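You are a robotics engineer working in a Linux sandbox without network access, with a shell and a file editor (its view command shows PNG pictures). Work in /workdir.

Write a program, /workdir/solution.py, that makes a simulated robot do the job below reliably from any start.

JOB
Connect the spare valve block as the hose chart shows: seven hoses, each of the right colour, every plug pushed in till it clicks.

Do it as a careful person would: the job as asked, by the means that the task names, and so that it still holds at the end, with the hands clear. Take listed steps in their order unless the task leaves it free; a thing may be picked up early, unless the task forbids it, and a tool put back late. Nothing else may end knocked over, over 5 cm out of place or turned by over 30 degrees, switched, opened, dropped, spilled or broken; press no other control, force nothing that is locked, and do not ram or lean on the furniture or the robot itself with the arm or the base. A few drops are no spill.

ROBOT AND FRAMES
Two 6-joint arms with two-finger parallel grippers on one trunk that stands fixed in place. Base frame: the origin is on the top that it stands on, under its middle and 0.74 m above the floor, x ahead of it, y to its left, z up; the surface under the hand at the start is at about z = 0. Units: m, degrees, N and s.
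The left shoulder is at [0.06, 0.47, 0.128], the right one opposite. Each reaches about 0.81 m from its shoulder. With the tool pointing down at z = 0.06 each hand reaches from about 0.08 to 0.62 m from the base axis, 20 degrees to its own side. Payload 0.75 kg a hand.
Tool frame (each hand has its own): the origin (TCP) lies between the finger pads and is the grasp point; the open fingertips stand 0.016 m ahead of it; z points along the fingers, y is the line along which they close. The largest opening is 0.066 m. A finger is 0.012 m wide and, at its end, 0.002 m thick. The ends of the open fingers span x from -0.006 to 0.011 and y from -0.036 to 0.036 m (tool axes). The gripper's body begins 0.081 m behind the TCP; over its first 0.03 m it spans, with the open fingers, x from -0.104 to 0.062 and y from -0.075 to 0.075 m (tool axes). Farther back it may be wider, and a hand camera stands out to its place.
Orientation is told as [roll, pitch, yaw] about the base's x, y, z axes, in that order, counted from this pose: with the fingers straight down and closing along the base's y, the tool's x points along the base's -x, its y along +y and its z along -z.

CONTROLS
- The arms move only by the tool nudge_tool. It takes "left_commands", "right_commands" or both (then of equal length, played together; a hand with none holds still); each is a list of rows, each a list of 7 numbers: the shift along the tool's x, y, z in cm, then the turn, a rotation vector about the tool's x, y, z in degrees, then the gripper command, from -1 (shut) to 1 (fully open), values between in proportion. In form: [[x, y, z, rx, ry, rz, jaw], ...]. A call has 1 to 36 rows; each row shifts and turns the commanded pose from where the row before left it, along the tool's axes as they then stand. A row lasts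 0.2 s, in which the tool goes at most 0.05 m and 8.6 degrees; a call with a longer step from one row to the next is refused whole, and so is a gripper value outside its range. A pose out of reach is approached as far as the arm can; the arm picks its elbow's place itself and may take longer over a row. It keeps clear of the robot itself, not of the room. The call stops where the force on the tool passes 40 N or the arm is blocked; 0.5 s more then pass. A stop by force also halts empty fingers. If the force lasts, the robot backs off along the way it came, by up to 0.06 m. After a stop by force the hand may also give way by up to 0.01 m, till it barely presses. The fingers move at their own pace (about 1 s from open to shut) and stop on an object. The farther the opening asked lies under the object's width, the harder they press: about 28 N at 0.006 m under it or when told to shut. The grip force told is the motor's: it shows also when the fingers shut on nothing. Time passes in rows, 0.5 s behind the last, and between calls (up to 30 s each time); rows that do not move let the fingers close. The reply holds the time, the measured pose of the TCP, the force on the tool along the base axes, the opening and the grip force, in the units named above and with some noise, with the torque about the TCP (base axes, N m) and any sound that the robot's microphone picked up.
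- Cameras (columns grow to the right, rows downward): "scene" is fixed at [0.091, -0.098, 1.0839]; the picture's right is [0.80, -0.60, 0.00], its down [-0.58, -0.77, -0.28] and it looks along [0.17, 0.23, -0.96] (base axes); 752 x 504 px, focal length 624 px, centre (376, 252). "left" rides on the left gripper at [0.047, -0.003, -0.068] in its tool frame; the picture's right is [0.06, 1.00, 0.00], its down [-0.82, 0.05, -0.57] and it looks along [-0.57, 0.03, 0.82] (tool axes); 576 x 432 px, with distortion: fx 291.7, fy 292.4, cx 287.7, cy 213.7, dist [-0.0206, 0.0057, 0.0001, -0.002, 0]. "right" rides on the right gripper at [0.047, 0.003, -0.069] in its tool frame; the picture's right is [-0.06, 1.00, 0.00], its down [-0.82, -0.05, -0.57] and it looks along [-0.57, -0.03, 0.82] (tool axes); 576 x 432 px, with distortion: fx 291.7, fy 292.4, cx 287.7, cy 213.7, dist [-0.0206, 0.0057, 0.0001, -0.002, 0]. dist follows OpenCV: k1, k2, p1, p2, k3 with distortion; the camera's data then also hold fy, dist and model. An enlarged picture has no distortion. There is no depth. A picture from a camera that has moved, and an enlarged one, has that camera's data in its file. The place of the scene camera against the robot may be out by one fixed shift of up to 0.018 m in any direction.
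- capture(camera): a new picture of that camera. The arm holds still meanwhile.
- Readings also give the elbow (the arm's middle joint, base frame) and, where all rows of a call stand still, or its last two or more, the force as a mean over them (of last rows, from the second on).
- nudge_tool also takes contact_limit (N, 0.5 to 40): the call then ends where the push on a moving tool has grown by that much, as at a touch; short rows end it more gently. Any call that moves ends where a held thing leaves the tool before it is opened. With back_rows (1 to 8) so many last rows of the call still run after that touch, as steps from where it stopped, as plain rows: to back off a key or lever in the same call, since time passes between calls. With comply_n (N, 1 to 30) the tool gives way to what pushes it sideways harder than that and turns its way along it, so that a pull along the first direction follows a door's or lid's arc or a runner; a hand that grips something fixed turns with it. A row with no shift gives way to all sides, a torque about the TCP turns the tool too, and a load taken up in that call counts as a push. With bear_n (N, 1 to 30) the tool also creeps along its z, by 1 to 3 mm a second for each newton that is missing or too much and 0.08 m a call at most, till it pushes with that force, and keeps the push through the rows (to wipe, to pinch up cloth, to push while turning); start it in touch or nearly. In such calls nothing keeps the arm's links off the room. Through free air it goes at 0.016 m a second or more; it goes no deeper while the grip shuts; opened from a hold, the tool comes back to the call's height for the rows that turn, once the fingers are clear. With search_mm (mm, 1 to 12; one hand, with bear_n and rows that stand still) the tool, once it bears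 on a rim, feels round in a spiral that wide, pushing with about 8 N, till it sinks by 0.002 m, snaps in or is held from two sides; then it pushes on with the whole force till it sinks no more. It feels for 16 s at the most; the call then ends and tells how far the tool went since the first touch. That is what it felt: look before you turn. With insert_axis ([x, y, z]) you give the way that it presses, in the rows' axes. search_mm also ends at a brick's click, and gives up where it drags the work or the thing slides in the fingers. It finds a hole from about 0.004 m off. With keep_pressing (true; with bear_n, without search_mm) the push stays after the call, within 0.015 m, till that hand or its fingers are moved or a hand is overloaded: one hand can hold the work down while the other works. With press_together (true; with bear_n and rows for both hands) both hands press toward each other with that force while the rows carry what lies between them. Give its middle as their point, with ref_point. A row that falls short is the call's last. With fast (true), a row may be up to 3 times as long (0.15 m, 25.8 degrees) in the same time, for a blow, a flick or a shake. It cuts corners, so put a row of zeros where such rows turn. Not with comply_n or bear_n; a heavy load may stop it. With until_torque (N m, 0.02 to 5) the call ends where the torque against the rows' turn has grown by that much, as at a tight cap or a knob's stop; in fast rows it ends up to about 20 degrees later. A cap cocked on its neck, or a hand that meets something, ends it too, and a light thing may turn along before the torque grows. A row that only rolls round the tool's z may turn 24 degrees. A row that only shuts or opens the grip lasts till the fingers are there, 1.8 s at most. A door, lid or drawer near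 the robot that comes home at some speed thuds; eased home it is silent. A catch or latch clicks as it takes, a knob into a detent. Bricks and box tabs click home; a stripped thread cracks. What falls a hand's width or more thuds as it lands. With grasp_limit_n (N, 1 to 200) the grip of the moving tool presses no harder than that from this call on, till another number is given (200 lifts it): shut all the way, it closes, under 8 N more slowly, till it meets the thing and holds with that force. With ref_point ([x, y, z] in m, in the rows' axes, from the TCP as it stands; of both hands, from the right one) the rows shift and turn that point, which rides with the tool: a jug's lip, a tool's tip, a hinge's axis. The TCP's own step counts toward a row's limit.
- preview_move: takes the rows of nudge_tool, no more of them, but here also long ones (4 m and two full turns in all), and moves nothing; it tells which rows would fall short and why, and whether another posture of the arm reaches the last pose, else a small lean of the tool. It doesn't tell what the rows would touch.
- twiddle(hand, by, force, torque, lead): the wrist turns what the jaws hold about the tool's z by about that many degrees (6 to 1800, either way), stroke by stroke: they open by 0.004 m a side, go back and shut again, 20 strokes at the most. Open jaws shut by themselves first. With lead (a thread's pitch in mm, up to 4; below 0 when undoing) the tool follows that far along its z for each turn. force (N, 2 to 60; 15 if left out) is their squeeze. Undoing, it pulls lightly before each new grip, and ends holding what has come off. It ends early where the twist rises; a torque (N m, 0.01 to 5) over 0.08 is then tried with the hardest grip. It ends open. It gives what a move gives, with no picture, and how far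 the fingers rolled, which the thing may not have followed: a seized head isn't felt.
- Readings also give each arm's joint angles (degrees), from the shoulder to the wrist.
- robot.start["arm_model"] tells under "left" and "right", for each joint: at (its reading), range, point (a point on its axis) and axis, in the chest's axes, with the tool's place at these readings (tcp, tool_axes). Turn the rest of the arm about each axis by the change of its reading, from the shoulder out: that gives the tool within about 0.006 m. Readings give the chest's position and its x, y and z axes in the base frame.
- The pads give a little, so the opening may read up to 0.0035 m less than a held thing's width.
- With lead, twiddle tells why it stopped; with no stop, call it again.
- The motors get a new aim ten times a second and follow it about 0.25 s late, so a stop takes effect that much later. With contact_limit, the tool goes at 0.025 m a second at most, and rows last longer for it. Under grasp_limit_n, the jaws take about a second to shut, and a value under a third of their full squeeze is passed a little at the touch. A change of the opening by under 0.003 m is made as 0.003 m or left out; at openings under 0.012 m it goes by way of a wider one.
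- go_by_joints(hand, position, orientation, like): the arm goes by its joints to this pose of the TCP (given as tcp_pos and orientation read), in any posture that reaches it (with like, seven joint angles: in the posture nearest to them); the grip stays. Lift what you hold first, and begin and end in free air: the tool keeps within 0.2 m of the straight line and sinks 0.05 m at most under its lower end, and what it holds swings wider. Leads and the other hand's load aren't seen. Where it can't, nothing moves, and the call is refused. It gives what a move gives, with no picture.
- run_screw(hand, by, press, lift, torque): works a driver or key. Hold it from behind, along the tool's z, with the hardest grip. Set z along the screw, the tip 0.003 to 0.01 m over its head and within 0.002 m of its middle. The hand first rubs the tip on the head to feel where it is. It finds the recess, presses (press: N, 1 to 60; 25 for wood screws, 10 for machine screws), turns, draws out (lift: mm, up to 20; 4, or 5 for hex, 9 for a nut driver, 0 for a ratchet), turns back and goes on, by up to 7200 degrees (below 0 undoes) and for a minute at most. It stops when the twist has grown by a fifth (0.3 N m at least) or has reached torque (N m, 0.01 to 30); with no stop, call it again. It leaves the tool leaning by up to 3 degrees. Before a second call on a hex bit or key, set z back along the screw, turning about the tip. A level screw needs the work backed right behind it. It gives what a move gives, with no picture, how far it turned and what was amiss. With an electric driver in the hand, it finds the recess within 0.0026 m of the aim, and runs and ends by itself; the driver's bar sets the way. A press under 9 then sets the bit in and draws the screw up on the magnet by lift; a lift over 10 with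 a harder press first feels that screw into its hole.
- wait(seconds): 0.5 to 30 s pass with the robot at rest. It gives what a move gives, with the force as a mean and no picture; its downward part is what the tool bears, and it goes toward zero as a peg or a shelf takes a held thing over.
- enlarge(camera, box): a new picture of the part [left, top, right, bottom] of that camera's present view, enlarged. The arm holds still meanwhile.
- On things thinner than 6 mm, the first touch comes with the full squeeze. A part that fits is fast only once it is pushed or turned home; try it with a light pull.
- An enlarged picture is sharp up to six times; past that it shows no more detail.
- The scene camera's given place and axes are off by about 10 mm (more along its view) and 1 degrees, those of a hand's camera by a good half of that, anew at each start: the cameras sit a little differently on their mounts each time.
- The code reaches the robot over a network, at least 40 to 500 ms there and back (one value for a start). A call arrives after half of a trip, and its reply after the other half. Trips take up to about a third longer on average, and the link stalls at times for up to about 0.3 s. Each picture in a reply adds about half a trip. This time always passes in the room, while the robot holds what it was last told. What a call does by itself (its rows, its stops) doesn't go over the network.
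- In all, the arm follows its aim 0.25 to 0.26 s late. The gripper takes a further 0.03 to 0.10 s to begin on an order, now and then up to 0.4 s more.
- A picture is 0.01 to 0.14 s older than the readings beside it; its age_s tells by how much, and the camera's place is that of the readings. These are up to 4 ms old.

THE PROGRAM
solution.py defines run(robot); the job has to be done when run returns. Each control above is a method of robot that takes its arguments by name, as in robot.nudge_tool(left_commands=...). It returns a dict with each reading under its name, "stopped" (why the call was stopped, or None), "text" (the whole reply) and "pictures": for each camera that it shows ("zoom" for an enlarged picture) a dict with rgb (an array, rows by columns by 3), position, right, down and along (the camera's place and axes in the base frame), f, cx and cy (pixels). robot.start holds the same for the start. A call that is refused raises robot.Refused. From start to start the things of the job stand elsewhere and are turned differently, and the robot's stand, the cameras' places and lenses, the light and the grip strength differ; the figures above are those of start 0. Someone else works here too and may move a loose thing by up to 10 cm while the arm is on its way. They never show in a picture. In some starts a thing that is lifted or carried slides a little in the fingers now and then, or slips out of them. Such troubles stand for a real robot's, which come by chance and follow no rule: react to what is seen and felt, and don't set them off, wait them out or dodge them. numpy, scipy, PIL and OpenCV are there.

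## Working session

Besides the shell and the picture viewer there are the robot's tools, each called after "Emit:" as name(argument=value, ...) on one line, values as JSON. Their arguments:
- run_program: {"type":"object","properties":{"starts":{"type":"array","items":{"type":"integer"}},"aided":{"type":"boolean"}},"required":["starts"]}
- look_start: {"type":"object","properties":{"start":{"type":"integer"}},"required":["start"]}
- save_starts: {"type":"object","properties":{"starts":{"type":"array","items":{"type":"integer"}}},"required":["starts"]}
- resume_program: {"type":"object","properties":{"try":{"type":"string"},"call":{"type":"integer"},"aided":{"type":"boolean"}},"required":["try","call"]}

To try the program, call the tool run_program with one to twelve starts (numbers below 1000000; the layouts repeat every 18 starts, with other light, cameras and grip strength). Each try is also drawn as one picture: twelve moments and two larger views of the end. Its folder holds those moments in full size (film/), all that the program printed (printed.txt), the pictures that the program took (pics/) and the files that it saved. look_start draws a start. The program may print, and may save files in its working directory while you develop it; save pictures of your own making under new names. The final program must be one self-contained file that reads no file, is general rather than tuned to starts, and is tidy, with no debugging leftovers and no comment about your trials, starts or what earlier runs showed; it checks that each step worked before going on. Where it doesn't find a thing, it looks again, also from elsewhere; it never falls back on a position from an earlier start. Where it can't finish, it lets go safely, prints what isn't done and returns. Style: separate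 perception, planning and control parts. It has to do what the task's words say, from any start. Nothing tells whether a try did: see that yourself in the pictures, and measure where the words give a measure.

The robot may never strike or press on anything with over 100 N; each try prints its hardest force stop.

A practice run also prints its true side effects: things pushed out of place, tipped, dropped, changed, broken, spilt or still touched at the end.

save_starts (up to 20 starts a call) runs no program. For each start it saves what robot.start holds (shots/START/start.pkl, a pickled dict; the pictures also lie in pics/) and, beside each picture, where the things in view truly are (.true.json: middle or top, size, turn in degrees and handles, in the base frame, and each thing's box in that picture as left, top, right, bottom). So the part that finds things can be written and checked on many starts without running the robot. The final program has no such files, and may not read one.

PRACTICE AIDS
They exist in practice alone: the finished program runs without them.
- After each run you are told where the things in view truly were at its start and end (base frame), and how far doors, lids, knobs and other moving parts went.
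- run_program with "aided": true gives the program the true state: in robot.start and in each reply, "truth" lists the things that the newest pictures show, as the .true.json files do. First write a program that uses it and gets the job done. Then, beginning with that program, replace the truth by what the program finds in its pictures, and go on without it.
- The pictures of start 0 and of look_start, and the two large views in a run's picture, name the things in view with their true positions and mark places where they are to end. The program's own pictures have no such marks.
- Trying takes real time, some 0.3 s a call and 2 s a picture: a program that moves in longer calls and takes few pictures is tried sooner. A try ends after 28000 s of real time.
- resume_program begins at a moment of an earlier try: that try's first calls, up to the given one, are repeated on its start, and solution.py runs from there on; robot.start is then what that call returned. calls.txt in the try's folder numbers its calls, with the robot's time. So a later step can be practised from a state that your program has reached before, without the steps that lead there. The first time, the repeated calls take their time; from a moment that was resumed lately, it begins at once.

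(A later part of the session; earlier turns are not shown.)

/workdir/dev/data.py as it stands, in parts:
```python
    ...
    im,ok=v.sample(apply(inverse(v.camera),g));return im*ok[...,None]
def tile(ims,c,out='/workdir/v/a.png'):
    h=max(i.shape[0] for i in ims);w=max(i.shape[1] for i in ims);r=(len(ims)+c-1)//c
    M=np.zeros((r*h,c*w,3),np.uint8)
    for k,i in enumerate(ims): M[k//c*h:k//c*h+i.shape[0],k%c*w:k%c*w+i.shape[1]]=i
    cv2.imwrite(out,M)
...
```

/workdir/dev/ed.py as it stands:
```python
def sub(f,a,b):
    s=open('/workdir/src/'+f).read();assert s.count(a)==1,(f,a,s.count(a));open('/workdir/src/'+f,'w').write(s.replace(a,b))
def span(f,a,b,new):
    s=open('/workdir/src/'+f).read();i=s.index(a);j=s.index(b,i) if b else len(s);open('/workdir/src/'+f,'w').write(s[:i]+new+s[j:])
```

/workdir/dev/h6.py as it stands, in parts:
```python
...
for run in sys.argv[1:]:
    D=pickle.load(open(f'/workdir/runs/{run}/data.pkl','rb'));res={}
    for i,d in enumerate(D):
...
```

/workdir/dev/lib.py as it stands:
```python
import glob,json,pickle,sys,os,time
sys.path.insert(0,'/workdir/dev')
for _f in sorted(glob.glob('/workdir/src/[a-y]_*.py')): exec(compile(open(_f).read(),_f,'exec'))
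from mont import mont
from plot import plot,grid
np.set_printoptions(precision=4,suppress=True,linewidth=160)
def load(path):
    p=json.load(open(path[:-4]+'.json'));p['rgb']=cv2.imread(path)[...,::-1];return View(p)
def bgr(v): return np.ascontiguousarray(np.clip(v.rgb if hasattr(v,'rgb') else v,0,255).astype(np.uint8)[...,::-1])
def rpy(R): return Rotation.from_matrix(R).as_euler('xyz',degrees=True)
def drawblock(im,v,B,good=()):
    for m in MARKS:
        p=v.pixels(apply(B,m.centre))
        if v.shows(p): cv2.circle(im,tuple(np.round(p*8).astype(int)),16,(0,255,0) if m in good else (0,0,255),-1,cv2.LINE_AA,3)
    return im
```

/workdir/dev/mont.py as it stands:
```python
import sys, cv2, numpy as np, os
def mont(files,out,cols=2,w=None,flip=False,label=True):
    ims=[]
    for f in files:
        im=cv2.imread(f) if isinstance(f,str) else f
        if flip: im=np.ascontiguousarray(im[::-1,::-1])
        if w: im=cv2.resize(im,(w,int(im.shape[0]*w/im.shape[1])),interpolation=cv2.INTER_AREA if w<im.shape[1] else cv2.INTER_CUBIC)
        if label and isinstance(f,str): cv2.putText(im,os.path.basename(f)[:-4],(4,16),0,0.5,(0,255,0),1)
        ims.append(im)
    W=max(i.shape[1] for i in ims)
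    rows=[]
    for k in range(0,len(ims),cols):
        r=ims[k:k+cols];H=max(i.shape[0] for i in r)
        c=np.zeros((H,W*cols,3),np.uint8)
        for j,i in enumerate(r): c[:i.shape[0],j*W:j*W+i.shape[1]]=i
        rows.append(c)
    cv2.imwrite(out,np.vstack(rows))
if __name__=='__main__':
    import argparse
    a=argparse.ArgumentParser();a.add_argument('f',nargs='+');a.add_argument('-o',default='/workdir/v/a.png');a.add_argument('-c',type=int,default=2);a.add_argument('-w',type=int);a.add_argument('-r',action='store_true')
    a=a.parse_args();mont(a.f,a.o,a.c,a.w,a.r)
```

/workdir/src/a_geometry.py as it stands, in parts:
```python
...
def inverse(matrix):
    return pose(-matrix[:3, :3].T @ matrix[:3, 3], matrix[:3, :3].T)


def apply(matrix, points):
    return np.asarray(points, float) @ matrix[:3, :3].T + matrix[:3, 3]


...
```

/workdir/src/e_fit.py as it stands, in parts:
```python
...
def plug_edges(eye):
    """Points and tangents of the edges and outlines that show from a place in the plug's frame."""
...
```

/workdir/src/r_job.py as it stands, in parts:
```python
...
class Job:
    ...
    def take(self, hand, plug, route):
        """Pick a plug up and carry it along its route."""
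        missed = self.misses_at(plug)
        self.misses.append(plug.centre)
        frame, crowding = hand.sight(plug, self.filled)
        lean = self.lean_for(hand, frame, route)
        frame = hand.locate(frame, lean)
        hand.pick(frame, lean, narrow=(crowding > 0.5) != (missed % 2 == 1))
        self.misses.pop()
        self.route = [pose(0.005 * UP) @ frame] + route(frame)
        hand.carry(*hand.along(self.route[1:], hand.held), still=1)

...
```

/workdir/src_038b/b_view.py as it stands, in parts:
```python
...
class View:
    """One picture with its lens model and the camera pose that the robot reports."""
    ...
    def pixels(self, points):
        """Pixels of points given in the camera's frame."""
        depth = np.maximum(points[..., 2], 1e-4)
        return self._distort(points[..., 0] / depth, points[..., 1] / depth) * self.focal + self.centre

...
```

Emit:
run_program(starts=[52,54,55,56,57,58,59,60,61,62,63,64])

```text
start 52: the program ran to its end; ended at 1654 s after 1208 calls; force stops 21, the hardest at 40 N; side effects: none; picture: runs/046_start52/film.png
truly, at the start (base frame, m): blue air hose middle [0.288, 0.302, 0.004]; hose plug middle [0.148, 0.318, 0.007], turned -96.0 degrees; hose plug middle [0.428, 0.286, 0.007], turned -97.0 degrees; blue air hose middle [0.335, 0.182, 0.008]; hose plug middle [0.195, 0.196, 0.007], turned -97.0 degrees; hose plug middle [0.476, 0.174, 0.008], turned -91.0 degrees; blue air hose middle [0.417, 0.182, 0.006]; hose plug middle [0.291, 0.118, 0.008], turned -63.0 degrees; hose plug middle [0.542, 0.246, 0.007], turned -63.0 degrees; blue air hose middle [0.39, 0.151, 0.004]; hose plug middle [0.25, 0.133, 0.007], turned -83.0 degrees; hose plug middle [0.529, 0.17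, 0.007], turned -82.0 degrees; black air hose middle [0.376, -0.182, 0.004]; hose plug middle [0.236, -0.172, 0.007], turned -95.0 degrees; hose plug middle [0.517, -0.194, 0.007], turned -95.0 degrees; black air hose middle [0.407, -0.234, 0.004]
truly, at the end (base frame, m): blue air hose middle [0.356, 0.042, 0.067]; hose plug middle [0.399, 0.087, 0.034], turned 90.0 degrees; hose plug middle [0.454, 0.019, 0.1], turned -90.0 degrees; blue air hose middle [0.355, 0.067, 0.072]; hose plug middle [0.399, 0.053, 0.034], turned 89.0 degrees; hose plug middle [0.454, 0.087, 0.1], turned -90.0 degrees; blue air hose middle [0.355, -0.009, 0.072]; hose plug middle [0.399, 0.019, 0.034], turned 89.0 degrees; hose plug middle [0.453, -0.015, 0.1], turned -89.0 degrees; blue air hose middle [0.356, 0.021, 0.07]; hose plug middle [0.398, -0.015, 0.034], turned 89.0 degrees; hose plug middle [0.454, 0.053, 0.1], turned -90.0 degrees; black air hose middle [0.354, -0.088, 0.069]; hose plug middle [0.399, -0.049, 0.034], turned 91.0 degrees; hose plug middle [0.453, -0.117, 0.1], turned -90.0 degrees; black air hose middle [0.355, -0.054, 0.07]
port 4: the plug did not click home
port 4: the plug has clicked and goes no deeper, but it is not seen at its full depth
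port A: stopped in row 10 (left hand): the held thing left the tool; the commanded pose is now the measured one
Done: 1-C blue, 2-A blue, 3-D blue, 4-B blue, 5-G black, 6-E black, 7-F red.

start 54: the program ran to its end; ended at 1465 s after 1218 calls; force stops 22, the hardest at 40 N; side effects: none; picture: runs/046_start54/film.png
truly, at the start (base frame, m): blue air hose middle [0.329, 0.375, 0.004]; hose plug middle [0.192, 0.409, 0.007], turned -104.0 degrees; hose plug middle [0.466, 0.341, 0.007], turned -104.0 degrees; blue air hose middle [0.306, 0.305, 0.004]; hose plug middle [0.167, 0.329, 0.007], turned -100.0 degrees; hose plug middle [0.445, 0.282, 0.007], turned -100.0 degrees; blue air hose middle [0.351, 0.256, 0.004]; hose plug middle [0.21, 0.269, 0.007], turned -95.0 degrees; hose plug middle [0.491, 0.244, 0.007], turned -95.0 degrees; blue air hose middle [0.341, 0.187, 0.004]; hose plug middle [0.201, 0.173, 0.007], turned -84.0 degrees; hose plug middle [0.482, 0.201, 0.007], turned -84.0 degrees; black air hose middle [0.479, -0.163, 0.004]; hose plug middle [0.341, -0.134, 0.007], turned -103.0 degrees; hose plug middle [0.618, -0.182, 0.007], turned -95.0 degrees; black air hose middle [0.431, -0.104, 0.004]
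truly, at the end (base frame, m): blue air hose middle [0.356, 0.091, 0.068]; hose plug middle [0.399, 0.137, 0.034], turned 90.0 degrees; hose plug middle [0.454, 0.069, 0.1], turned -89.0 degrees; blue air hose middle [0.354, 0.12, 0.072]; hose plug middle [0.454, 0.137, 0.1], turned 89.0 degrees; hose plug middle [0.399, 0.103, 0.034], turned -91.0 degrees; blue air hose middle [0.355, 0.042, 0.074]; hose plug middle [0.399, 0.069, 0.034], turned 89.0 degrees; hose plug middle [0.454, 0.035, 0.1], turned -90.0 degrees; blue air hose middle [0.356, 0.071, 0.071]; hose plug middle [0.399, 0.035, 0.034], turned 89.0 degrees; hose plug middle [0.454, 0.103, 0.1], turned -90.0 degrees; black air hose middle [0.355, -0.003, 0.072]; hose plug middle [0.399, -0.033, 0.034], turned 90.0 degrees; hose plug middle [0.454, 0.002, 0.1], turned -92.0 degrees; black air hose middle [0.355, -0.037, 0.07]
port 2: the plug did not enter the port
Done: 1-C blue, 2-A blue, 3-D blue, 4-B blue, 5-G black, 6-E black, 7-F red.

start 55: the program ran to its end; ended at 1318 s after 1092 calls; force stops 16, the hardest at 40 N; side effects: none; picture: runs/046_start55/film.png
truly, at the start (base frame, m): blue air hose middle [0.358, 0.296, 0.008]; hose plug middle [0.248, 0.383, 0.007], turned -127.0 degrees; hose plug middle [0.46, 0.199, 0.007], turned -140.0 degrees; blue air hose middle [0.438, 0.303, 0.004]; hose plug middle [0.297, 0.306, 0.007], turned -90.0 degrees; hose plug middle [0.579, 0.297, 0.007], turned -93.0 degrees; blue air hose middle [0.37, 0.237, 0.004]; hose plug middle [0.23, 0.255, 0.007], turned -97.0 degrees; hose plug middle [0.51, 0.219, 0.007], turned -97.0 degrees; blue air hose middle [0.373, 0.151, 0.004]; hose plug middle [0.232, 0.146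, 0.007], turned -88.0 degrees; hose plug middle [0.514, 0.156, 0.007], turned -88.0 degrees; black air hose middle [0.378, -0.197, 0.004]; hose plug middle [0.24, -0.219, 0.007], turned -77.0 degrees; hose plug middle [0.519, -0.195, 0.007], turned -94.0 degrees; black air hose middle [0.292, -0.179, 0.006]
truly, at the end (base frame, m): blue air hose middle [0.354, 0.072, 0.074]; hose plug middle [0.399, 0.053, 0.034], turned 87.0 degrees; hose plug middle [0.453, 0.087, 0.1], turned -91.0 degrees; blue air hose middle [0.356, 0.04, 0.068]; hose plug middle [0.399, 0.087, 0.034], turned 90.0 degrees; hose plug middle [0.454, 0.019, 0.1], turned -90.0 degrees; blue air hose middle [0.355, -0.008, 0.073]; hose plug middle [0.399, 0.019, 0.034], turned 89.0 degrees; hose plug middle [0.454, -0.015, 0.1], turned -90.0 degrees; blue air hose middle [0.356, 0.022, 0.071]; hose plug middle [0.399, -0.015, 0.034], turned 89.0 degrees; hose plug middle [0.454, 0.053, 0.1], turned -89.0 degrees; black air hose middle [0.356, -0.053, 0.07]; hose plug middle [0.399, -0.083, 0.034], turned 91.0 degrees; hose plug middle [0.454, -0.049, 0.1], turned -92.0 degrees; black air hose middle [0.355, -0.083, 0.071]
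port D: the fingers did not get down to the table
Done: 1-C blue, 2-A blue, 3-D blue, 4-B blue, 5-G black, 6-E black, 7-F red.

start 56: the program ran to its end; ended at 1473 s after 1208 calls; force stops 18, the hardest at 46 N; side effects: none; picture: runs/046_start56/film.png
truly, at the start (base frame, m): blue air hose middle [0.363, 0.319, 0.004]; hose plug middle [0.223, 0.303, 0.007], turned -84.0 degrees; hose plug middle [0.504, 0.335, 0.007], turned -84.0 degrees; blue air hose middle [0.328, 0.25, 0.004]; hose plug middle [0.188, 0.233, 0.007], turned -83.0 degrees; hose plug middle [0.468, 0.266, 0.007], turned -83.0 degrees; blue air hose middle [0.324, 0.203, 0.004]; hose plug middle [0.184, 0.191, 0.007], turned -85.0 degrees; hose plug middle [0.464, 0.217, 0.007], turned -83.0 degrees; blue air hose middle [0.401, 0.191, 0.004]; hose plug middle [0.263, 0.159, 0.007], turned -77.0 degrees; hose plug middle [0.538, 0.223, 0.007], turned -76.0 degrees; black air hose middle [0.401, -0.188, 0.004]; hose plug middle [0.26, -0.19, 0.007], turned -89.0 degrees; hose plug middle [0.542, -0.188, 0.007], turned -89.0 degrees; black air hose middle [0.369, -0.232, 0.007]
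truly, at the end (base frame, m): blue air hose middle [0.356, 0.041, 0.067]; hose plug middle [0.399, 0.087, 0.034], turned 90.0 degrees; hose plug middle [0.453, 0.019, 0.1], turned -89.0 degrees; blue air hose middle [0.354, 0.069, 0.073]; hose plug middle [0.399, 0.053, 0.034], turned 89.0 degrees; hose plug middle [0.454, 0.087, 0.1], turned -91.0 degrees; blue air hose middle [0.354, -0.009, 0.073]; hose plug middle [0.399, 0.019, 0.034], turned 89.0 degrees; hose plug middle [0.453, -0.015, 0.1], turned -89.0 degrees; blue air hose middle [0.356, 0.021, 0.07]; hose plug middle [0.399, -0.015, 0.034], turned 90.0 degrees; hose plug middle [0.454, 0.053, 0.1], turned -91.0 degrees; black air hose middle [0.354, -0.054, 0.071]; hose plug middle [0.453, -0.048, 0.1], turned 88.0 degrees; hose plug middle [0.399, -0.083, 0.034], turned -89.0 degrees; black air hose middle [0.355, -0.089, 0.067]
port 6: the plug did not enter the port
port C: the fingers did not get down to the table
Done: 1-C blue, 2-A blue, 3-D blue, 4-B blue, 5-G black, 6-E black, 7-F red.

start 57: the program ran to its end; ended at 1628 s after 1150 calls; force stops 16, the hardest at 40 N; side effects: none; picture: runs/046_start57/film.png
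truly, at the start (base frame, m): blue air hose middle [0.432, 0.31, 0.004]; hose plug middle [0.292, 0.294, 0.007], turned -84.0 degrees; hose plug middle [0.572, 0.325, 0.007], turned -84.0 degrees; blue air hose middle [0.321, 0.257, 0.007]; hose plug middle [0.188, 0.302, 0.007], turned -106.0 degrees; hose plug middle [0.45, 0.2, 0.008], turned -118.0 degrees; blue air hose middle [0.449, 0.248, 0.004]; hose plug middle [0.31, 0.224, 0.007], turned -79.0 degrees; hose plug middle [0.589, 0.266, 0.007], turned -84.0 degrees; blue air hose middle [0.395, 0.155, 0.004]; hose plug middle [0.254, 0.149, 0.007], turned -87.0 degrees; hose plug middle [0.536, 0.162, 0.007], turned -87.0 degrees; black air hose middle [0.371, -0.182, 0.004]; hose plug middle [0.23, -0.187, 0.007], turned -88.0 degrees; hose plug middle [0.512, -0.179, 0.007], turned -88.0 degrees; black air hose middle [0.407, -0.234, 0.004]
truly, at the end (base frame, m): blue air hose middle [0.357, 0.039, 0.066]; hose plug middle [0.399, 0.087, 0.034], turned 90.0 degrees; hose plug middle [0.454, 0.019, 0.1], turned -89.0 degrees; blue air hose middle [0.354, 0.068, 0.072]; hose plug middle [0.399, 0.053, 0.034], turned 88.0 degrees; hose plug middle [0.454, 0.087, 0.1], turned -90.0 degrees; blue air hose middle [0.355, -0.01, 0.071]; hose plug middle [0.399, 0.019, 0.034], turned 89.0 degrees; hose plug middle [0.454, -0.015, 0.1], turned -88.0 degrees; blue air hose middle [0.356, 0.029, 0.07]; hose plug middle [0.398, -0.015, 0.034], turned 88.0 degrees; hose plug middle [0.454, 0.053, 0.1], turned -90.0 degrees; black air hose middle [0.355, -0.088, 0.07]; hose plug middle [0.399, -0.049, 0.034], turned 91.0 degrees; hose plug middle [0.454, -0.117, 0.1], turned -91.0 degrees; black air hose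 middle [0.355, -0.055, 0.074]
port D: the fingers did not get down to the table
port B: the plug's outline was not found at the port
Done: 1-C blue, 2-A blue, 3-D blue, 4-B blue, 5-G black, 6-E black, 7-F red.

start 58: the program ran to its end; ended at 1418 s after 1129 calls; force stops 22, the hardest at 40 N; side effects: none; picture: runs/046_start58/film.png
truly, at the start (base frame, m): blue air hose middle [0.355, 0.279, 0.004]; hose plug middle [0.214, 0.282, 0.007], turned -92.0 degrees; hose plug middle [0.496, 0.275, 0.007], turned -93.0 degrees; blue air hose middle [0.397, 0.224, 0.006]; hose plug middle [0.337, 0.096, 0.007], turned -25.0 degrees; hose plug middle [0.447, 0.356, 0.007], turned -17.0 degrees; blue air hose middle [0.422, 0.101, 0.004]; hose plug middle [0.288, 0.058, 0.007], turned -75.0 degrees; hose plug middle [0.552, 0.156, 0.007], turned -64.0 degrees; blue air hose middle [0.429, 0.153, 0.009]; hose plug middle [0.325, 0.248, 0.007], turned 47.0 degrees; hose plug middle [0.533, 0.058, 0.007], turned 48.0 degrees; black air hose middle [0.337, -0.215, 0.005]; hose plug middle [0.197, -0.236, 0.007], turned -82.0 degrees; hose plug middle [0.476, -0.196, 0.014], turned -83.0 degrees; black air hose middle [0.401, -0.267, 0.004]
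truly, at the end (base frame, m): blue air hose middle [0.356, -0.009, 0.07]; hose plug middle [0.399, 0.037, 0.034], turned 90.0 degrees; hose plug middle [0.454, -0.031, 0.1], turned -89.0 degrees; blue air hose middle [0.356, -0.027, 0.072]; hose plug middle [0.399, -0.065, 0.034], turned 90.0 degrees; hose plug middle [0.454, 0.003, 0.1], turned 93.0 degrees; blue air hose middle [0.355, -0.059, 0.075]; hose plug middle [0.399, -0.031, 0.034], turned 90.0 degrees; hose plug middle [0.454, -0.065, 0.1], turned -89.0 degrees; blue air hose middle [0.354, 0.021, 0.075]; hose plug middle [0.399, 0.004, 0.034], turned -94.0 degrees; hose plug middle [0.454, 0.037, 0.1], turned 90.0 degrees; black air hose middle [0.355, -0.136, 0.07]; hose plug middle [0.399, -0.099, 0.034], turned 91.0 degrees; hose plug middle [0.454, -0.167, 0.1], turned -90.0 degrees; black air hose middle [0.355, -0.104, 0.075]
Done: 1-C blue, 2-A blue, 3-D blue, 4-B blue, 5-G black, 6-E black, 7-F red.

start 59: the program ran to its end; ended at 1937 s after 1129 calls; force stops 16, the hardest at 46 N; side effects: none; picture: runs/046_start59/film.png
truly, at the start (base frame, m): blue air hose middle [0.281, 0.275, 0.004]; hose plug middle [0.414, 0.32, 0.007], turned -72.0 degrees; blue air hose middle [0.419, 0.23, 0.004]; hose plug middle [0.278, 0.23, 0.007], turned -90.0 degrees; hose plug middle [0.56, 0.228, 0.007], turned -91.0 degrees; blue air hose middle [0.283, 0.152, 0.007]; hose plug middle [0.407, 0.219, 0.007], turned -65.0 degrees; blue air hose middle [0.354, 0.174, 0.004]; hose plug middle [0.216, 0.201, 0.007], turned -105.0 degrees; hose plug middle [0.495, 0.165, 0.007], turned -89.0 degrees; black air hose middle [0.418, -0.23, 0.004]; hose plug middle [0.277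, -0.218, 0.007], turned -94.0 degrees; hose plug middle [0.557, -0.25, 0.007], turned -99.0 degrees; black air hose middle [0.254, -0.243, 0.01]; hose plug middle [0.356, -0.339, 0.026], turned -134.0 degrees; red air hose middle [0.35, -0.282, 0.004]
truly, at the end (base frame, m): blue air hose middle [0.306, 0.042, 0.067]; hose plug middle [0.349, 0.087, 0.034], turned 90.0 degrees; hose plug middle [0.404, 0.019, 0.1], turned -90.0 degrees; blue air hose middle [0.305, 0.068, 0.072]; hose plug middle [0.349, 0.054, 0.034], turned 88.0 degrees; hose plug middle [0.404, 0.087, 0.1], turned -90.0 degrees; blue air hose middle [0.306, 0.022, 0.071]; hose plug middle [0.349, -0.015, 0.034], turned 89.0 degrees; hose plug middle [0.404, 0.053, 0.1], turned -90.0 degrees; blue air hose middle [0.305, -0.008, 0.073]; hose plug middle [0.349, 0.019, 0.034], turned 89.0 degrees; hose plug middle [0.404, -0.015, 0.1], turned -90.0 degrees; black air hose middle [0.305, -0.054, 0.071]; hose plug middle [0.349, -0.083, 0.034], turned 90.0 degrees; hose plug middle [0.404, -0.049, 0.1], turned -92.0 degrees; black air hose middle [0.305, -0.087, 0.07]
port D: the fingers did not get down to the table
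Done: 1-C blue, 2-A blue, 3-D blue, 4-B blue, 5-G black, 6-E black, 7-F red.

start 60: the program ran to its end; ended at 1446 s after 1183 calls; force stops 18, the hardest at 40 N; side effects: none; picture: runs/046_start60/film.png
truly, at the start (base frame, m): blue air hose middle [0.322, 0.28, 0.004]; hose plug middle [0.186, 0.242, 0.007], turned -74.0 degrees; hose plug middle [0.458, 0.318, 0.007], turned -74.0 degrees; blue air hose middle [0.295, 0.184, 0.004]; hose plug middle [0.154, 0.181, 0.007], turned -89.0 degrees; hose plug middle [0.436, 0.188, 0.007], turned -88.0 degrees; blue air hose middle [0.354, 0.169, 0.004]; hose plug middle [0.214, 0.157, 0.007], turned -82.0 degrees; hose plug middle [0.495, 0.172, 0.007], turned -90.0 degrees; blue air hose middle [0.31, 0.105, 0.004]; hose plug middle [0.17, 0.093, 0.007], turned -85.0 degrees; hose plug middle [0.451, 0.116, 0.007], turned -85.0 degrees; black air hose middle [0.379, -0.212, 0.007]; hose plug middle [0.243, -0.248, 0.007], turned -75.0 degrees; hose plug middle [0.516, -0.177, 0.008], turned -76.0 degrees; black air hose middle [0.432, -0.299, 0.004]
truly, at the end (base frame, m): blue air hose middle [0.306, -0.009, 0.067]; hose plug middle [0.349, 0.037, 0.034], turned 90.0 degrees; hose plug middle [0.404, -0.031, 0.1], turned -90.0 degrees; blue air hose middle [0.305, 0.016, 0.072]; hose plug middle [0.349, 0.003, 0.034], turned 89.0 degrees; hose plug middle [0.404, 0.037, 0.1], turned -90.0 degrees; blue air hose middle [0.305, -0.058, 0.074]; hose plug middle [0.349, -0.031, 0.034], turned 90.0 degrees; hose plug middle [0.404, -0.065, 0.1], turned -89.0 degrees; blue air hose middle [0.306, -0.028, 0.071]; hose plug middle [0.349, -0.065, 0.034], turned 89.0 degrees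; hose plug middle [0.404, 0.003, 0.1], turned -89.0 degrees; black air hose middle [0.305, -0.138, 0.069]; hose plug middle [0.349, -0.099, 0.034], turned 91.0 degrees; hose plug middle [0.404, -0.167, 0.1], turned -90.0 degrees; black air hose middle [0.305, -0.104, 0.073]
port C: the fingers did not get down to the table
Done: 1-C blue, 2-A blue, 3-D blue, 4-B blue, 5-G black, 6-E black, 7-F red.

start 61: the program ran to its end; ended at 1430 s after 1108 calls; force stops 20, the hardest at 40 N; side effects: none; picture: runs/046_start61/film.png
truly, at the start (base frame, m): blue air hose middle [0.36, 0.415, 0.004]; hose plug middle [0.22, 0.4, 0.007], turned -84.0 degrees; hose plug middle [0.5, 0.43, 0.007], turned -84.0 degrees; blue air hose middle [0.52, 0.395, 0.004]; hose plug middle [0.383, 0.361, 0.007], turned -76.0 degrees; hose plug middle [0.657, 0.429, 0.007], turned -76.0 degrees; blue air hose middle [0.397, 0.324, 0.004]; hose plug middle [0.258, 0.343, 0.007], turned -98.0 degrees; hose plug middle [0.537, 0.306, 0.007], turned -98.0 degrees; blue air hose middle [0.352, 0.236, 0.004]; hose plug middle [0.214, 0.21, 0.007], turned -79.0 degrees; hose plug middle [0.491, 0.262, 0.007], turned -79.0 degrees; black air hose middle [0.339, -0.083, 0.004]; hose plug middle [0.199, -0.069, 0.007], turned -96.0 degrees; hose plug middle [0.479, -0.099, 0.007], turned -96.0 degrees; black air hose middle [0.406, -0.122, 0.004]
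truly, at the end (base frame, m): blue air hose middle [0.356, 0.142, 0.068]; hose plug middle [0.399, 0.187, 0.034], turned 90.0 degrees; hose plug middle [0.454, 0.119, 0.1], turned -89.0 degrees; blue air hose middle [0.355, 0.165, 0.073]; hose plug middle [0.399, 0.153, 0.034], turned 89.0 degrees; hose plug middle [0.454, 0.187, 0.1], turned -91.0 degrees; blue air hose middle [0.355, 0.09, 0.072]; hose plug middle [0.399, 0.119, 0.034], turned 90.0 degrees; hose plug middle [0.454, 0.085, 0.1], turned -90.0 degrees; blue air hose middle [0.356, 0.121, 0.071]; hose plug middle [0.399, 0.085, 0.034], turned 89.0 degrees; hose plug middle [0.454, 0.153, 0.1], turned -90.0 degrees; black air hose middle [0.355, 0.011, 0.069]; hose plug middle [0.399, 0.051, 0.034], turned 91.0 degrees; hose plug middle [0.454, -0.017, 0.1], turned -90.0 degrees; black air hose middle [0.354, 0.045, 0.074]
Done: 1-C blue, 2-A blue, 3-D blue, 4-B blue, 5-G black, 6-E black, 7-F red.

start 62: the program ran to its end; ended at 1803 s after 1431 calls; force stops 16, the hardest at 40 N; side effects: none; picture: runs/046_start62/film.png
truly, at the start (base frame, m): blue air hose middle [0.453, 0.32, 0.004]; hose plug middle [0.313, 0.309, 0.007], turned -85.0 degrees; hose plug middle [0.594, 0.331, 0.007], turned -85.0 degrees; blue air hose middle [0.444, 0.271, 0.004]; hose plug middle [0.305, 0.25, 0.007], turned -81.0 degrees; hose plug middle [0.584, 0.293, 0.007], turned -81.0 degrees; blue air hose middle [0.409, 0.199, 0.004]; hose plug middle [0.268, 0.193, 0.007], turned -88.0 degrees; hose plug middle [0.55, 0.204, 0.007], turned -88.0 degrees; blue air hose middle [0.393, 0.145, 0.004]; hose plug middle [0.252, 0.146, 0.007], turned -90.0 degrees; hose plug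 middle [0.534, 0.144, 0.007], turned -91.0 degrees; black air hose middle [0.462, -0.162, 0.042]; hose plug middle [0.341, -0.104, 0.025], turned 92.0 degrees; hose plug middle [0.587, -0.215, 0.009], turned 44.0 degrees; black air hose middle [0.37, -0.197, 0.006]
truly, at the end (base frame, m): blue air hose middle [0.355, 0.042, 0.068]; hose plug middle [0.399, 0.087, 0.034], turned 90.0 degrees; hose plug middle [0.453, 0.019, 0.1], turned -89.0 degrees; blue air hose middle [0.354, 0.069, 0.073]; hose plug middle [0.399, 0.054, 0.034], turned 89.0 degrees; hose plug middle [0.453, 0.088, 0.1], turned -90.0 degrees; blue air hose middle [0.355, -0.011, 0.073]; hose plug middle [0.399, 0.019, 0.034], turned 90.0 degrees; hose plug middle [0.453, -0.015, 0.1], turned -88.0 degrees; blue air hose middle [0.356, 0.021, 0.071]; hose plug middle [0.399, -0.014, 0.034], turned 89.0 degrees; hose plug middle [0.454, 0.053, 0.1], turned -91.0 degrees; black air hose middle [0.356, -0.055, 0.078]; hose plug middle [0.454, -0.049, 0.1], turned -90.0 degrees; hose plug middle [0.399, -0.083, 0.034], turned 90.0 degrees; black air hose middle [0.356, -0.094, 0.067]
port 6: the plug is no longer where it was seen
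port 6: the fingers did not get down to the table
port 6: the fingers did not get down to the table
port 6: the fingers did not get down to the table
port 6: the hand has no room to take hold
port 6: the fingers did not get down to the table
port 6: no plug was found that the hand can take
port 6: no plug was found that the hand can take
port 6: no plug was found that the hand can take
port 6: the plug did not enter the port
Done: 1-C blue, 2-A blue, 3-D blue, 4-B blue, 5-G black, 6-E black, 7-F red.

start 63: the program ran to its end; ended at 1451 s after 1241 calls; force stops 23, the hardest at 43 N; side effects: none; picture: runs/046_start63/film.png
truly, at the start (base frame, m): blue air hose middle [0.507, 0.316, 0.004]; hose plug middle [0.371, 0.356, 0.007], turned -107.0 degrees; hose plug middle [0.642, 0.276, 0.007], turned -107.0 degrees; blue air hose middle [0.409, 0.248, 0.004]; hose plug middle [0.268, 0.243, 0.007], turned -88.0 degrees; hose plug middle [0.55, 0.253, 0.007], turned -88.0 degrees; blue air hose middle [0.503, 0.174, 0.004]; hose plug middle [0.364, 0.156, 0.007], turned -85.0 degrees; hose plug middle [0.641, 0.204, 0.007], turned -75.0 degrees; blue air hose middle [0.404, 0.13, 0.004]; hose plug middle [0.265, 0.109, 0.007], turned -84.0 degrees; hose plug middle [0.542, 0.159, 0.007], turned -76.0 degrees; black air hose middle [0.382, -0.16, 0.004]; hose plug middle [0.243, -0.14, 0.007], turned -98.0 degrees; hose plug middle [0.522, -0.18, 0.007], turned -98.0 degrees; black air hose middle [0.405, -0.221, 0.004]
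truly, at the end (base frame, m): blue air hose middle [0.354, 0.069, 0.073]; hose plug middle [0.399, 0.054, 0.034], turned 89.0 degrees; hose plug middle [0.454, 0.087, 0.1], turned -89.0 degrees; blue air hose middle [0.355, -0.01, 0.071]; hose plug middle [0.399, 0.019, 0.034], turned 89.0 degrees; hose plug middle [0.454, -0.015, 0.1], turned -89.0 degrees; blue air hose middle [0.356, 0.041, 0.067]; hose plug middle [0.399, 0.087, 0.034], turned 90.0 degrees; hose plug middle [0.454, 0.019, 0.1], turned -89.0 degrees; blue air hose middle [0.355, 0.022, 0.07]; hose plug middle [0.399, -0.015, 0.034], turned 89.0 degrees; hose plug middle [0.454, 0.053, 0.1], turned -90.0 degrees; black air hose middle [0.355, -0.087, 0.071]; hose plug middle [0.399, -0.049, 0.034], turned 92.0 degrees; hose plug middle [0.454, -0.117, 0.1], turned -90.0 degrees; black air hose middle [0.355, -0.054, 0.075]
Done: 1-C blue, 2-A blue, 3-D blue, 4-B blue, 5-G black, 6-E black, 7-F red.

start 64: the program ran to its end; ended at 1290 s after 1074 calls; force stops 20, the hardest at 40 N; side effects: none; picture: runs/046_start64/film.png
truly, at the start (base frame, m): blue air hose middle [0.376, 0.277, 0.004]; hose plug middle [0.239, 0.242, 0.007], turned -76.0 degrees; hose plug middle [0.513, 0.311, 0.007], turned -76.0 degrees; blue air hose middle [0.29, 0.171, 0.004]; hose plug middle [0.155, 0.129, 0.007], turned -72.0 degrees; hose plug middle [0.424, 0.214, 0.007], turned -72.0 degrees; blue air hose middle [0.518, 0.166, 0.004]; hose plug middle [0.38, 0.133, 0.007], turned -77.0 degrees; hose plug middle [0.655, 0.199, 0.007], turned -77.0 degrees; blue air hose middle [0.392, 0.098, 0.004]; hose plug middle [0.252, 0.083, 0.007], turned -84.0 degrees; hose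 plug middle [0.532, 0.114, 0.007], turned -84.0 degrees; black air hose middle [0.376, -0.201, 0.004]; hose plug middle [0.241, -0.16, 0.007], turned -107.0 degrees; hose plug middle [0.511, -0.243, 0.007], turned -107.0 degrees; black air hose middle [0.312, -0.231, 0.004]
truly, at the end (base frame, m): blue air hose middle [0.356, -0.008, 0.067]; hose plug middle [0.399, 0.037, 0.034], turned 90.0 degrees; hose plug middle [0.454, -0.031, 0.1], turned -90.0 degrees; blue air hose middle [0.355, -0.059, 0.074]; hose plug middle [0.399, -0.031, 0.034], turned 89.0 degrees; hose plug middle [0.453, -0.065, 0.1], turned -89.0 degrees; blue air hose middle [0.355, 0.017, 0.072]; hose plug middle [0.399, 0.004, 0.034], turned 89.0 degrees; hose plug middle [0.454, 0.037, 0.1], turned -92.0 degrees; blue air hose middle [0.356, -0.029, 0.07]; hose plug middle [0.399, -0.064, 0.034], turned 88.0 degrees; hose plug middle [0.454, 0.003, 0.1], turned -90.0 degrees; black air hose middle [0.355, -0.136, 0.07]; hose plug middle [0.399, -0.099, 0.034], turned 91.0 degrees; hose plug middle [0.454, -0.167, 0.1], turned -90.0 degrees; black air hose middle [0.356, -0.103, 0.071]
Done: 1-C blue, 2-A blue, 3-D blue, 4-B blue, 5-G black, 6-E black, 7-F red.
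```

```bash
cd /workdir/runs; ls 046_start55 | grep -v ck_; ls 046_start55/film | head -30 | tr '\n' ' '; for s in 55 56 57 59 60; do echo "--- $s"; grep -B9 '!! port .: the fingers did not' 046_start$s/detail.txt | cut -c1-170; done
```

```text
calls.txt
data.pkl
detail.txt
film
film.png
log.pkl
pics
printed.txt
solution.py
00_0s.png 01_49s.png 02_87s.png 03_144s.png 04_225s.png 05_316s.png 06_484s.png 07_628s.png 08_776s.png 09_958s.png 10_1120s.png 11_1318s.png --- 55
   #124 call 772 fit q 0.34 [-0.7  0.1  0.9] [0.1 0.2 1.5]
   #125 call 772 fit q 0.31 [ 1.1 -0.1 -6.3] [0.1 0.2 1.4]
   #126 call 772 fit q 0.23 [  3.2  -0.3 -13. ] [-0.5 -1.4  1.3]
   #127 call 772 fit q 0.16 [-3.   1.8 -0. ] [ 4.4 23.3 -4.5]
   #128 call 772 fit q 0.14 [2.6 2.5 3. ] [20.9 -9.8 -2.1]
  loose [128.3  40.2   7. ] [  0.   0. 172.] flat
  crowding 0.50
   #129 call 774 fit q 0.37 [-2.   0.2  0.4] [-0.6  2.   1.3]
   creep err [-0.8 -1.2 11.5] [-1.1  0.5  0. ] F [ 6.5 -1.5 37.9]
!! port D: the fingers did not get down to the table
--- 56
   #153 call 972 fit q 0.35 [ 0.3 -0.8 -4. ] [-0.3 -0.1 -1.8]
   #154 call 972 fit q 0.28 [ 1.1 -0.6 -9.8] [ 0.4  7.9 -1.3]
   #155 call 972 fit q 0.19 [-0.8  0.4 -5.9] [ 7.1 17.7  0. ]
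   #156 call 972 fit q 0.19 [-1.8  0.9 -3.1] [ 5.  23.6 -1.2]
  loose [128.4 118.7   7. ] [  0.   0. 172.] flat
  crowding 0.50
   #157 call 974 fit q 0.39 [-2.2 -1.1  2.5] [ 0.3  1.9 -1.5]
   stop: stopped in row 2 (left hand): the force on the tool passed its limit at 46 N (the readings are from after the 
   creep err [-0.6 -0.9 12.4] [-0.7  0.4 -0.4] F [1.4 0.  4.7]
!! port C: the fingers did not get down to the table
--- 57
   #126 call 812 fit q 0.26 [-0.1  0.4  1. ] [26.2  1.2  2.2]
   #127 call 812 fit q 0.24 [ 2.1  0.7 -6.3] [26.   1.3  2.2]
   #128 call 812 fit q 0.19 [ 3.7  1.  -9.2] [28.1 -1.1  2.5]
   #129 call 812 fit q 0.17 [-1.   0.9 -1.9] [ 6.  19.4  0.8]
   #130 call 812 fit q 0.13 [3.1 1.4 2. ] [  3.6 -10.    0.8]
  loose [110.7  46.3   7. ] [  0.   0. 165.] flat
  crowding 0.50
   #131 call 814 fit q 0.37 [-1.4  0.3  1.4] [27.1  1.9  2.3]
   creep err [ 1.1 -0.3 10.4] [-1.   0.8 -0.1] F [ 0.2 11.7 32. ]
!! port D: the fingers did not get down to the table
--- 59
   #126 call 793 fit q 0.25 [-0.5  0.3 -5.2] [27.8  2.9  0.8]
   #127 call 793 fit q 0.18 [  1.7   0.4 -10.9] [28.3 -1.2  0.8]
   #128 call 793 fit q 0.14 [ 2.6  0.5 -5.3] [  3.3 -12.5   0.4]
   #129 call 793 fit q 0.12 [ 3.3  0.1 -3.1] [  3.2 -17.   -4.4]
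  loose [68.9 63.   7. ] [  0.   0. 165.] flat
  crowding 0.50
   #130 call 795 fit q 0.32 [-2.5  0.6  2.1] [27.9  1.5  0.7]
   stop: stopped in row 2 (left hand): the force on the tool passed its limit at 46 N (the readings are from after the 
   creep err [-0.3  0.5 11.6] [-0.4  0.4  0. ] F [0.  3.6 1.6]
!! port D: the fingers did not get down to the table
--- 60
   #143 call 922 fit q 0.31 [-2.9  1.3  1.9] [1.6 0.4 3.6]
   #144 call 922 fit q 0.29 [-1.1  1.4 -5.4] [1.5 0.3 3.6]
   #145 call 922 fit q 0.22 [ 0.6  1.3 -9.2] [ 0.4 -2.   3.5]
   #146 call 922 fit q 0.17 [-2.7  2.  -5.7] [ 6.7 19.3  5.4]
   #147 call 922 fit q 0.16 [-2.9  2.5 -2.9] [11.1 22.6  4. ]
  loose [ 89.2 101.2   7. ] [  0.   0. 158.] flat
  crowding 0.50
   #148 call 924 fit q 0.35 [-3.8  1.3  1.5] [0.1 2.2 3.6]
   creep err [-3.5 -7.7 11.1] [-2.3  0.7  0.3] F [-3.1 -4.8 25.9]
!! port C: the fingers did not get down to the table
```

```bash
cd /workdir; cat > dev/fitpics.py <<'E'
from lib import *
ims=[]
for a in sys.argv[1:]:
    run,ids=a.split(':');D=pickle.load(open(f'/workdir/runs/{run}/data.pkl','rb'))
    for i in map(int,ids.split(',')):
        d=D[i];v=View.__new__(View);v.__dict__.update(d['v']);im=bgr(v.rgb)
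        if d['tag']=='fit':
            P=d['P'].copy();P[:3,3]/=OUTLINE_SCALE
            pts,_=plug_edges(inverse(P)[:3,3]);pts=pts[pts[:,0]<=STEM_TIP-d['sunk']]
            for p in v.pixels(apply(P,pts)): cv2.circle(im,tuple(np.round(p*8).astype(int)),9,(0,0,255),-1,cv2.LINE_AA,3)
        cv2.putText(im,f'{run[-2:]} #{i}',(4,18),0,0.6,(0,255,0),2);ims.append(im)
mont(ims,'/workdir/v/a.png',int(os.environ.get('C',4)),int(os.environ.get('W',450)))
E
python dev/fitpics.py 046_start55:124,129 046_start56:153,157 046_start57:126,131 046_start59:126,130 046_start60:143,148; grep -h crowding runs/046_start*/detail.txt | sort | uniq -c | sort -rn | head -5
```

```text
     46   crowding 0.00
     22   crowding 0.01
     19   crowding 0.03
     13   crowding 0.04
     11   crowding 0.50
```

View /workdir/v/a.png

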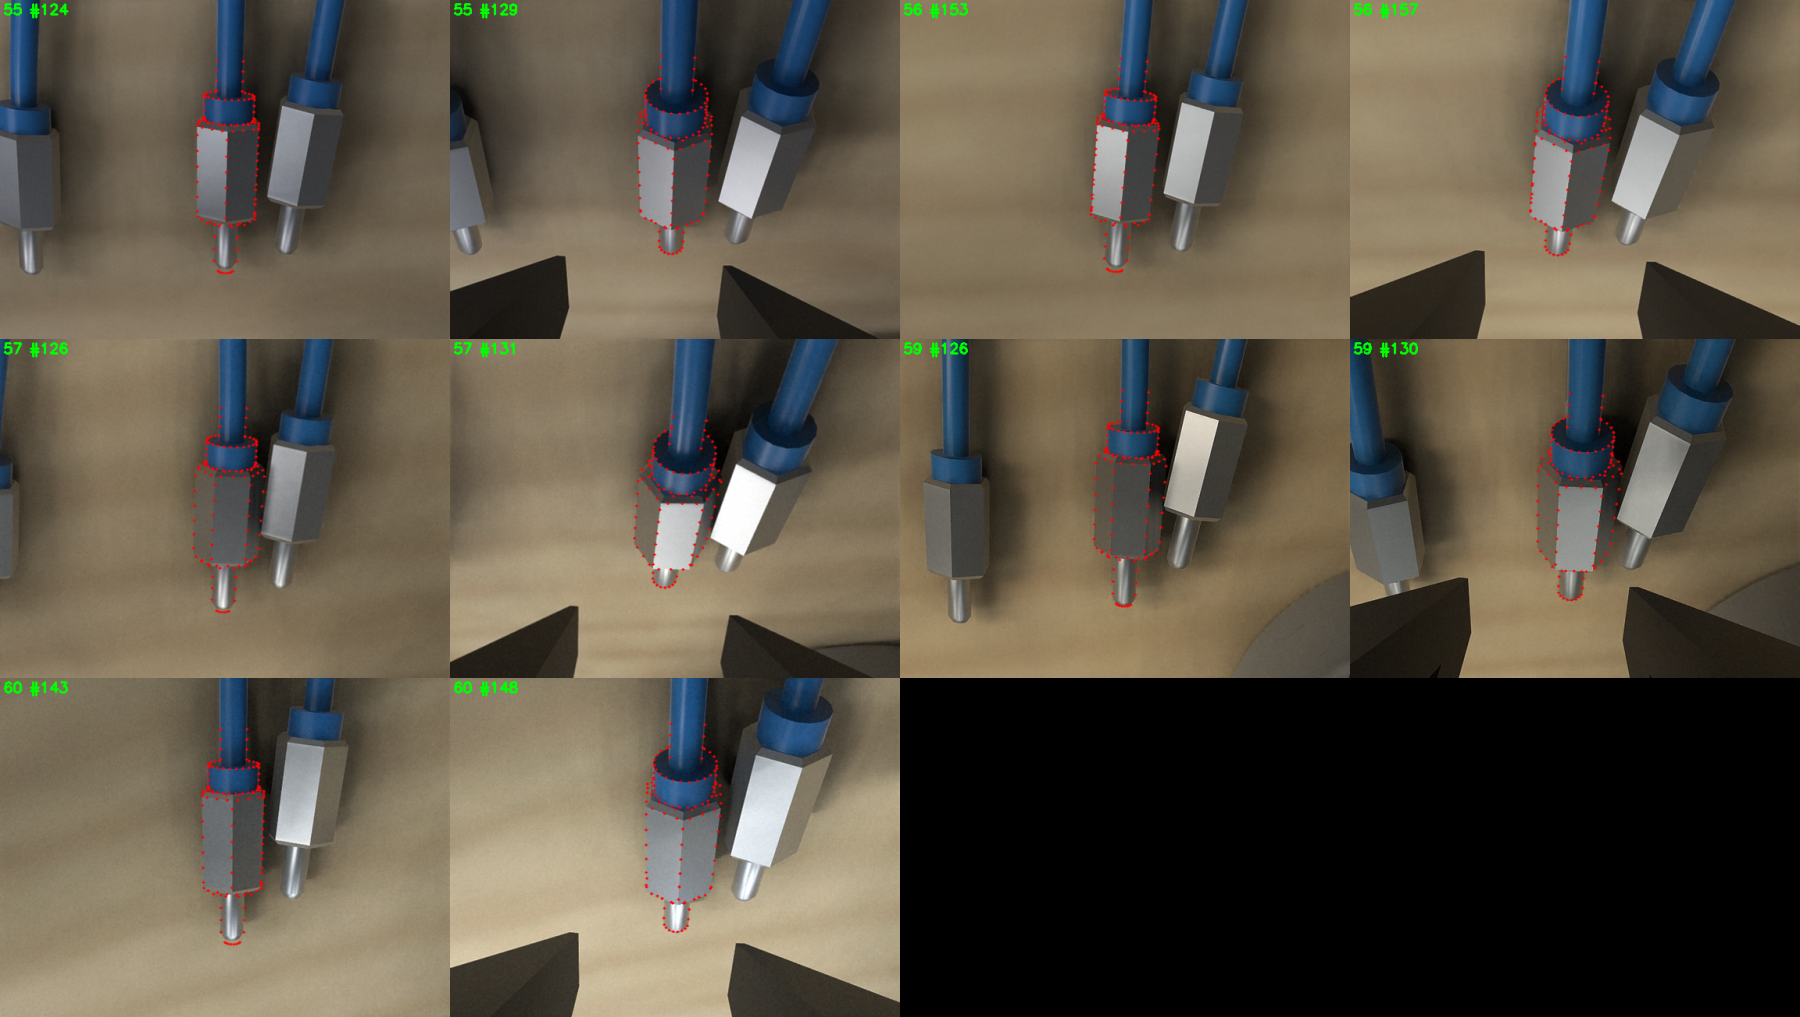

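```bash
cd /workdir/dev; python - <<'E'
from ed import *
sub('r_job.py','narrow=(crowding > 0.5)','narrow=(crowding > 0.3)')
E
cd ../runs; grep -n -E '!!|==|chose|loose|crowding|creep err' 046_start62/detail.txt | awk '/== 5 home/{p=1} p' | awk '/== 7 home/{c++} c<1' | grep -v 'creep err.*' | cut -c1-130 | head -60; grep -n -E '==' 046_start62/detail.txt | tr '\n' ';' | cut -c1-1500
```

```text
336:== 5 home call 424 t 516.3
341:  chose black [347.6 -81.1   7. ] 172 score 0.83
342:!! port 6: the plug is no longer where it was seen
343:== 6 FAILED call 445 t 554.1
348:  chose black [355.4 -91.4   7. ] 172 score 0.82
354:  loose [ 349.6 -105.3   27.2] [  0.  25. 156.] RAISED
355:  crowding 0.00
358:!! port 6: the fingers did not get down to the table
359:== 6 FAILED call 475 t 603.8
364:  chose black [353.8 -92.    7. ] 172 score 0.83
370:  loose [ 349.1 -105.8   26.9] [  0.  25. 156.] RAISED
371:  crowding 0.00
374:!! port 6: the fingers did not get down to the table
375:== 6 FAILED call 505 t 651.6
380:  chose black [ 358.5 -101.2    7. ] 158 score 0.79
386:  loose [ 349.1 -105.9   26.5] [  0.  25. 156.] RAISED
387:  crowding 0.00
390:!! port 6: the fingers did not get down to the table
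391:== 6 FAILED call 535 t 698.8
396:  chose DRAG [395.1 -83.7   6. ] [-52. -30.   0.]
397:!! port 6: the hand has no room to take hold
398:== 6 FAILED call 554 t 732.1
400:  chose red [ 225.2 -159.4    7. ] 165 score 0.89
406:  loose [ 225.9 -160.4    7. ] [  0.   0. 165.] flat
407:  crowding 0.07
79:== 4 home call 107 t 134.8;130:== 3 home call 170 t 212.8;234:== 2 home call 295 t 352.5;283:== 1 home call 357 t 431.6;336:== 5 home call 424 t 516.3;343:== 6 FAILED call 445 t 554.1;359:== 6 FAILED call 475 t 603.8;375:== 6 FAILED call 505 t 651.6;391:== 6 FAILED call 535 t 698.8;398:== 6 FAILED call 554 t 732.1;469:== 7 home call 640 t 830.0;485:== 6 FAILED call 670 t 877.5;491:== 6 FAILED call 689 t 910.0;497:== 6 FAILED call 708 t 941.2;503:== 6 FAILED call 727 t 972.9;584:== 6 FAILED call 839 t 1105.2;633:== F home call 899 t 1177.5;683:== G home call 960 t 1250.2;756:== D home call 1049 t 1352.5;802:== C home call 1107 t 1422.8;871:== B home call 1190 t 1519.0;934:== A home call 1265 t 1605.3;1003:== 6 home call 1354 t 1712.6;1068:== E home call 1430 t 1800.0;
```

```bash
cd /workdir; cat > dev/surv.py <<'E'
from lib import *
run=sys.argv[1];D=pickle.load(open(f'/workdir/runs/{run}/data.pkl','rb'))
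if len(sys.argv)==2: print([(i,len(d['views'])) for i,d in enumerate(D) if d['tag']=='survey']);sys.exit()
ims=[]
for a in sys.argv[2:]:
    i,ks=a.split(':')
    for k in map(int,ks.split(',')):
        im=bgr(D[int(i)]['views'][k]['rgb']);cv2.putText(im,f'#{i}.{k}',(4,18),0,0.6,(0,255,0),2);ims.append(im)
mont(ims,'/workdir/v/a.png',int(os.environ.get('C',3)),int(os.environ.get('W',576)))
E
python dev/surv.py 046_start62
```

```text
[(1, 2), (14, 2), (25, 2), (26, 3), (42, 2), (43, 3), (54, 2), (65, 2), (66, 3), (67, 6), (68, 8), (69, 2), (70, 3), (71, 6), (72, 8), (79, 2), (80, 3), (81, 6), (82, 8), (89, 2), (90, 3), (91, 6), (92, 8), (99, 2), (100, 3), (101, 6), (102, 8), (103, 2), (116, 2), (117, 3), (118, 6), (119, 8), (126, 2), (127, 3), (128, 6), (129, 8), (130, 2), (131, 3), (132, 6), (133, 8), (134, 2), (135, 3), (136, 6), (137, 8), (138, 2), (139, 3), (140, 6), (141, 8), (156, 2), (167, 2), (178, 2), (191, 2), (202, 2), (215, 2), (227, 2), (228, 3), (229, 6), (241, 2)]
```

```bash
cd /workdir; python dev/surv.py 046_start62 54:0,1 72:0,4 133:0,4; cp v/a.png v/b.png;  sed -n '343,358p;470,503p' runs/046_start62/detail.txt | cut -c1-140 | grep -v -E 'tails|fit q 0.[01]'; python dev/fitpics.py 046_start62:73,78,120,125; python dev/mont.py v/b.png v/a.png -c 1 -w 1700 -o v/a.png
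```

```text
== 6 FAILED call 445 t 554.1
  chose black [355.4 -91.4   7. ] 172 score 0.82
   #74 call 464 fit q 0.26 [-1.8 -2.8 10.5] [ 9.1 24.5  5.8]
   #75 call 464 fit q 0.31 [ 0.4 -1.2  2.2] [ 9.3 25.2  5.9]
   #76 call 464 fit q 0.27 [ 2.9  0.6 -6.9] [ 9.4 25.6  5.9]
  loose [ 349.6 -105.3   27.2] [  0.  25. 156.] RAISED
  crowding 0.00
   #78 call 466 fit q 0.31 [ 0.3 -0.2 -0.3] [ 9.9 -0.2 -0.1]
   creep err [-2.8 -2.6 -7.1] [-0.6  1.   0.1] F [-5.4 -6.5 -6.7]
!! port 6: the fingers did not get down to the table
  chose black [372.7 -72.5   7. ] 135 score 0.69
   #121 call 659 fit q 0.32 [-2.8 -0.8  7.7] [22.1 27.   2.2]
   #122 call 659 fit q 0.33 [-0.1 -0.1 -1.3] [22.1 27.3  2.2]
   #123 call 659 fit q 0.25 [  2.6   0.6 -10.2] [22.  27.6  2.1]
  loose [366.8 -79.1  22.7] [  0.  27. 130.] RAISED
  crowding 0.00
   #125 call 661 fit q 0.31 [-0.1 -0.3  0.3] [22.3  0.5 -0.3]
   creep err [-0.8 -2.1 -9.9] [-0.6  0.6 -0.3] F [12.2 18.3 -3.1]
!! port 6: the fingers did not get down to the table
== 6 FAILED call 670 t 877.5
!! port 6: no plug was found that the hand can take
== 6 FAILED call 689 t 910.0
!! port 6: no plug was found that the hand can take
== 6 FAILED call 708 t 941.2
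!! port 6: no plug was found that the hand can take
== 6 FAILED call 727 t 972.9
```

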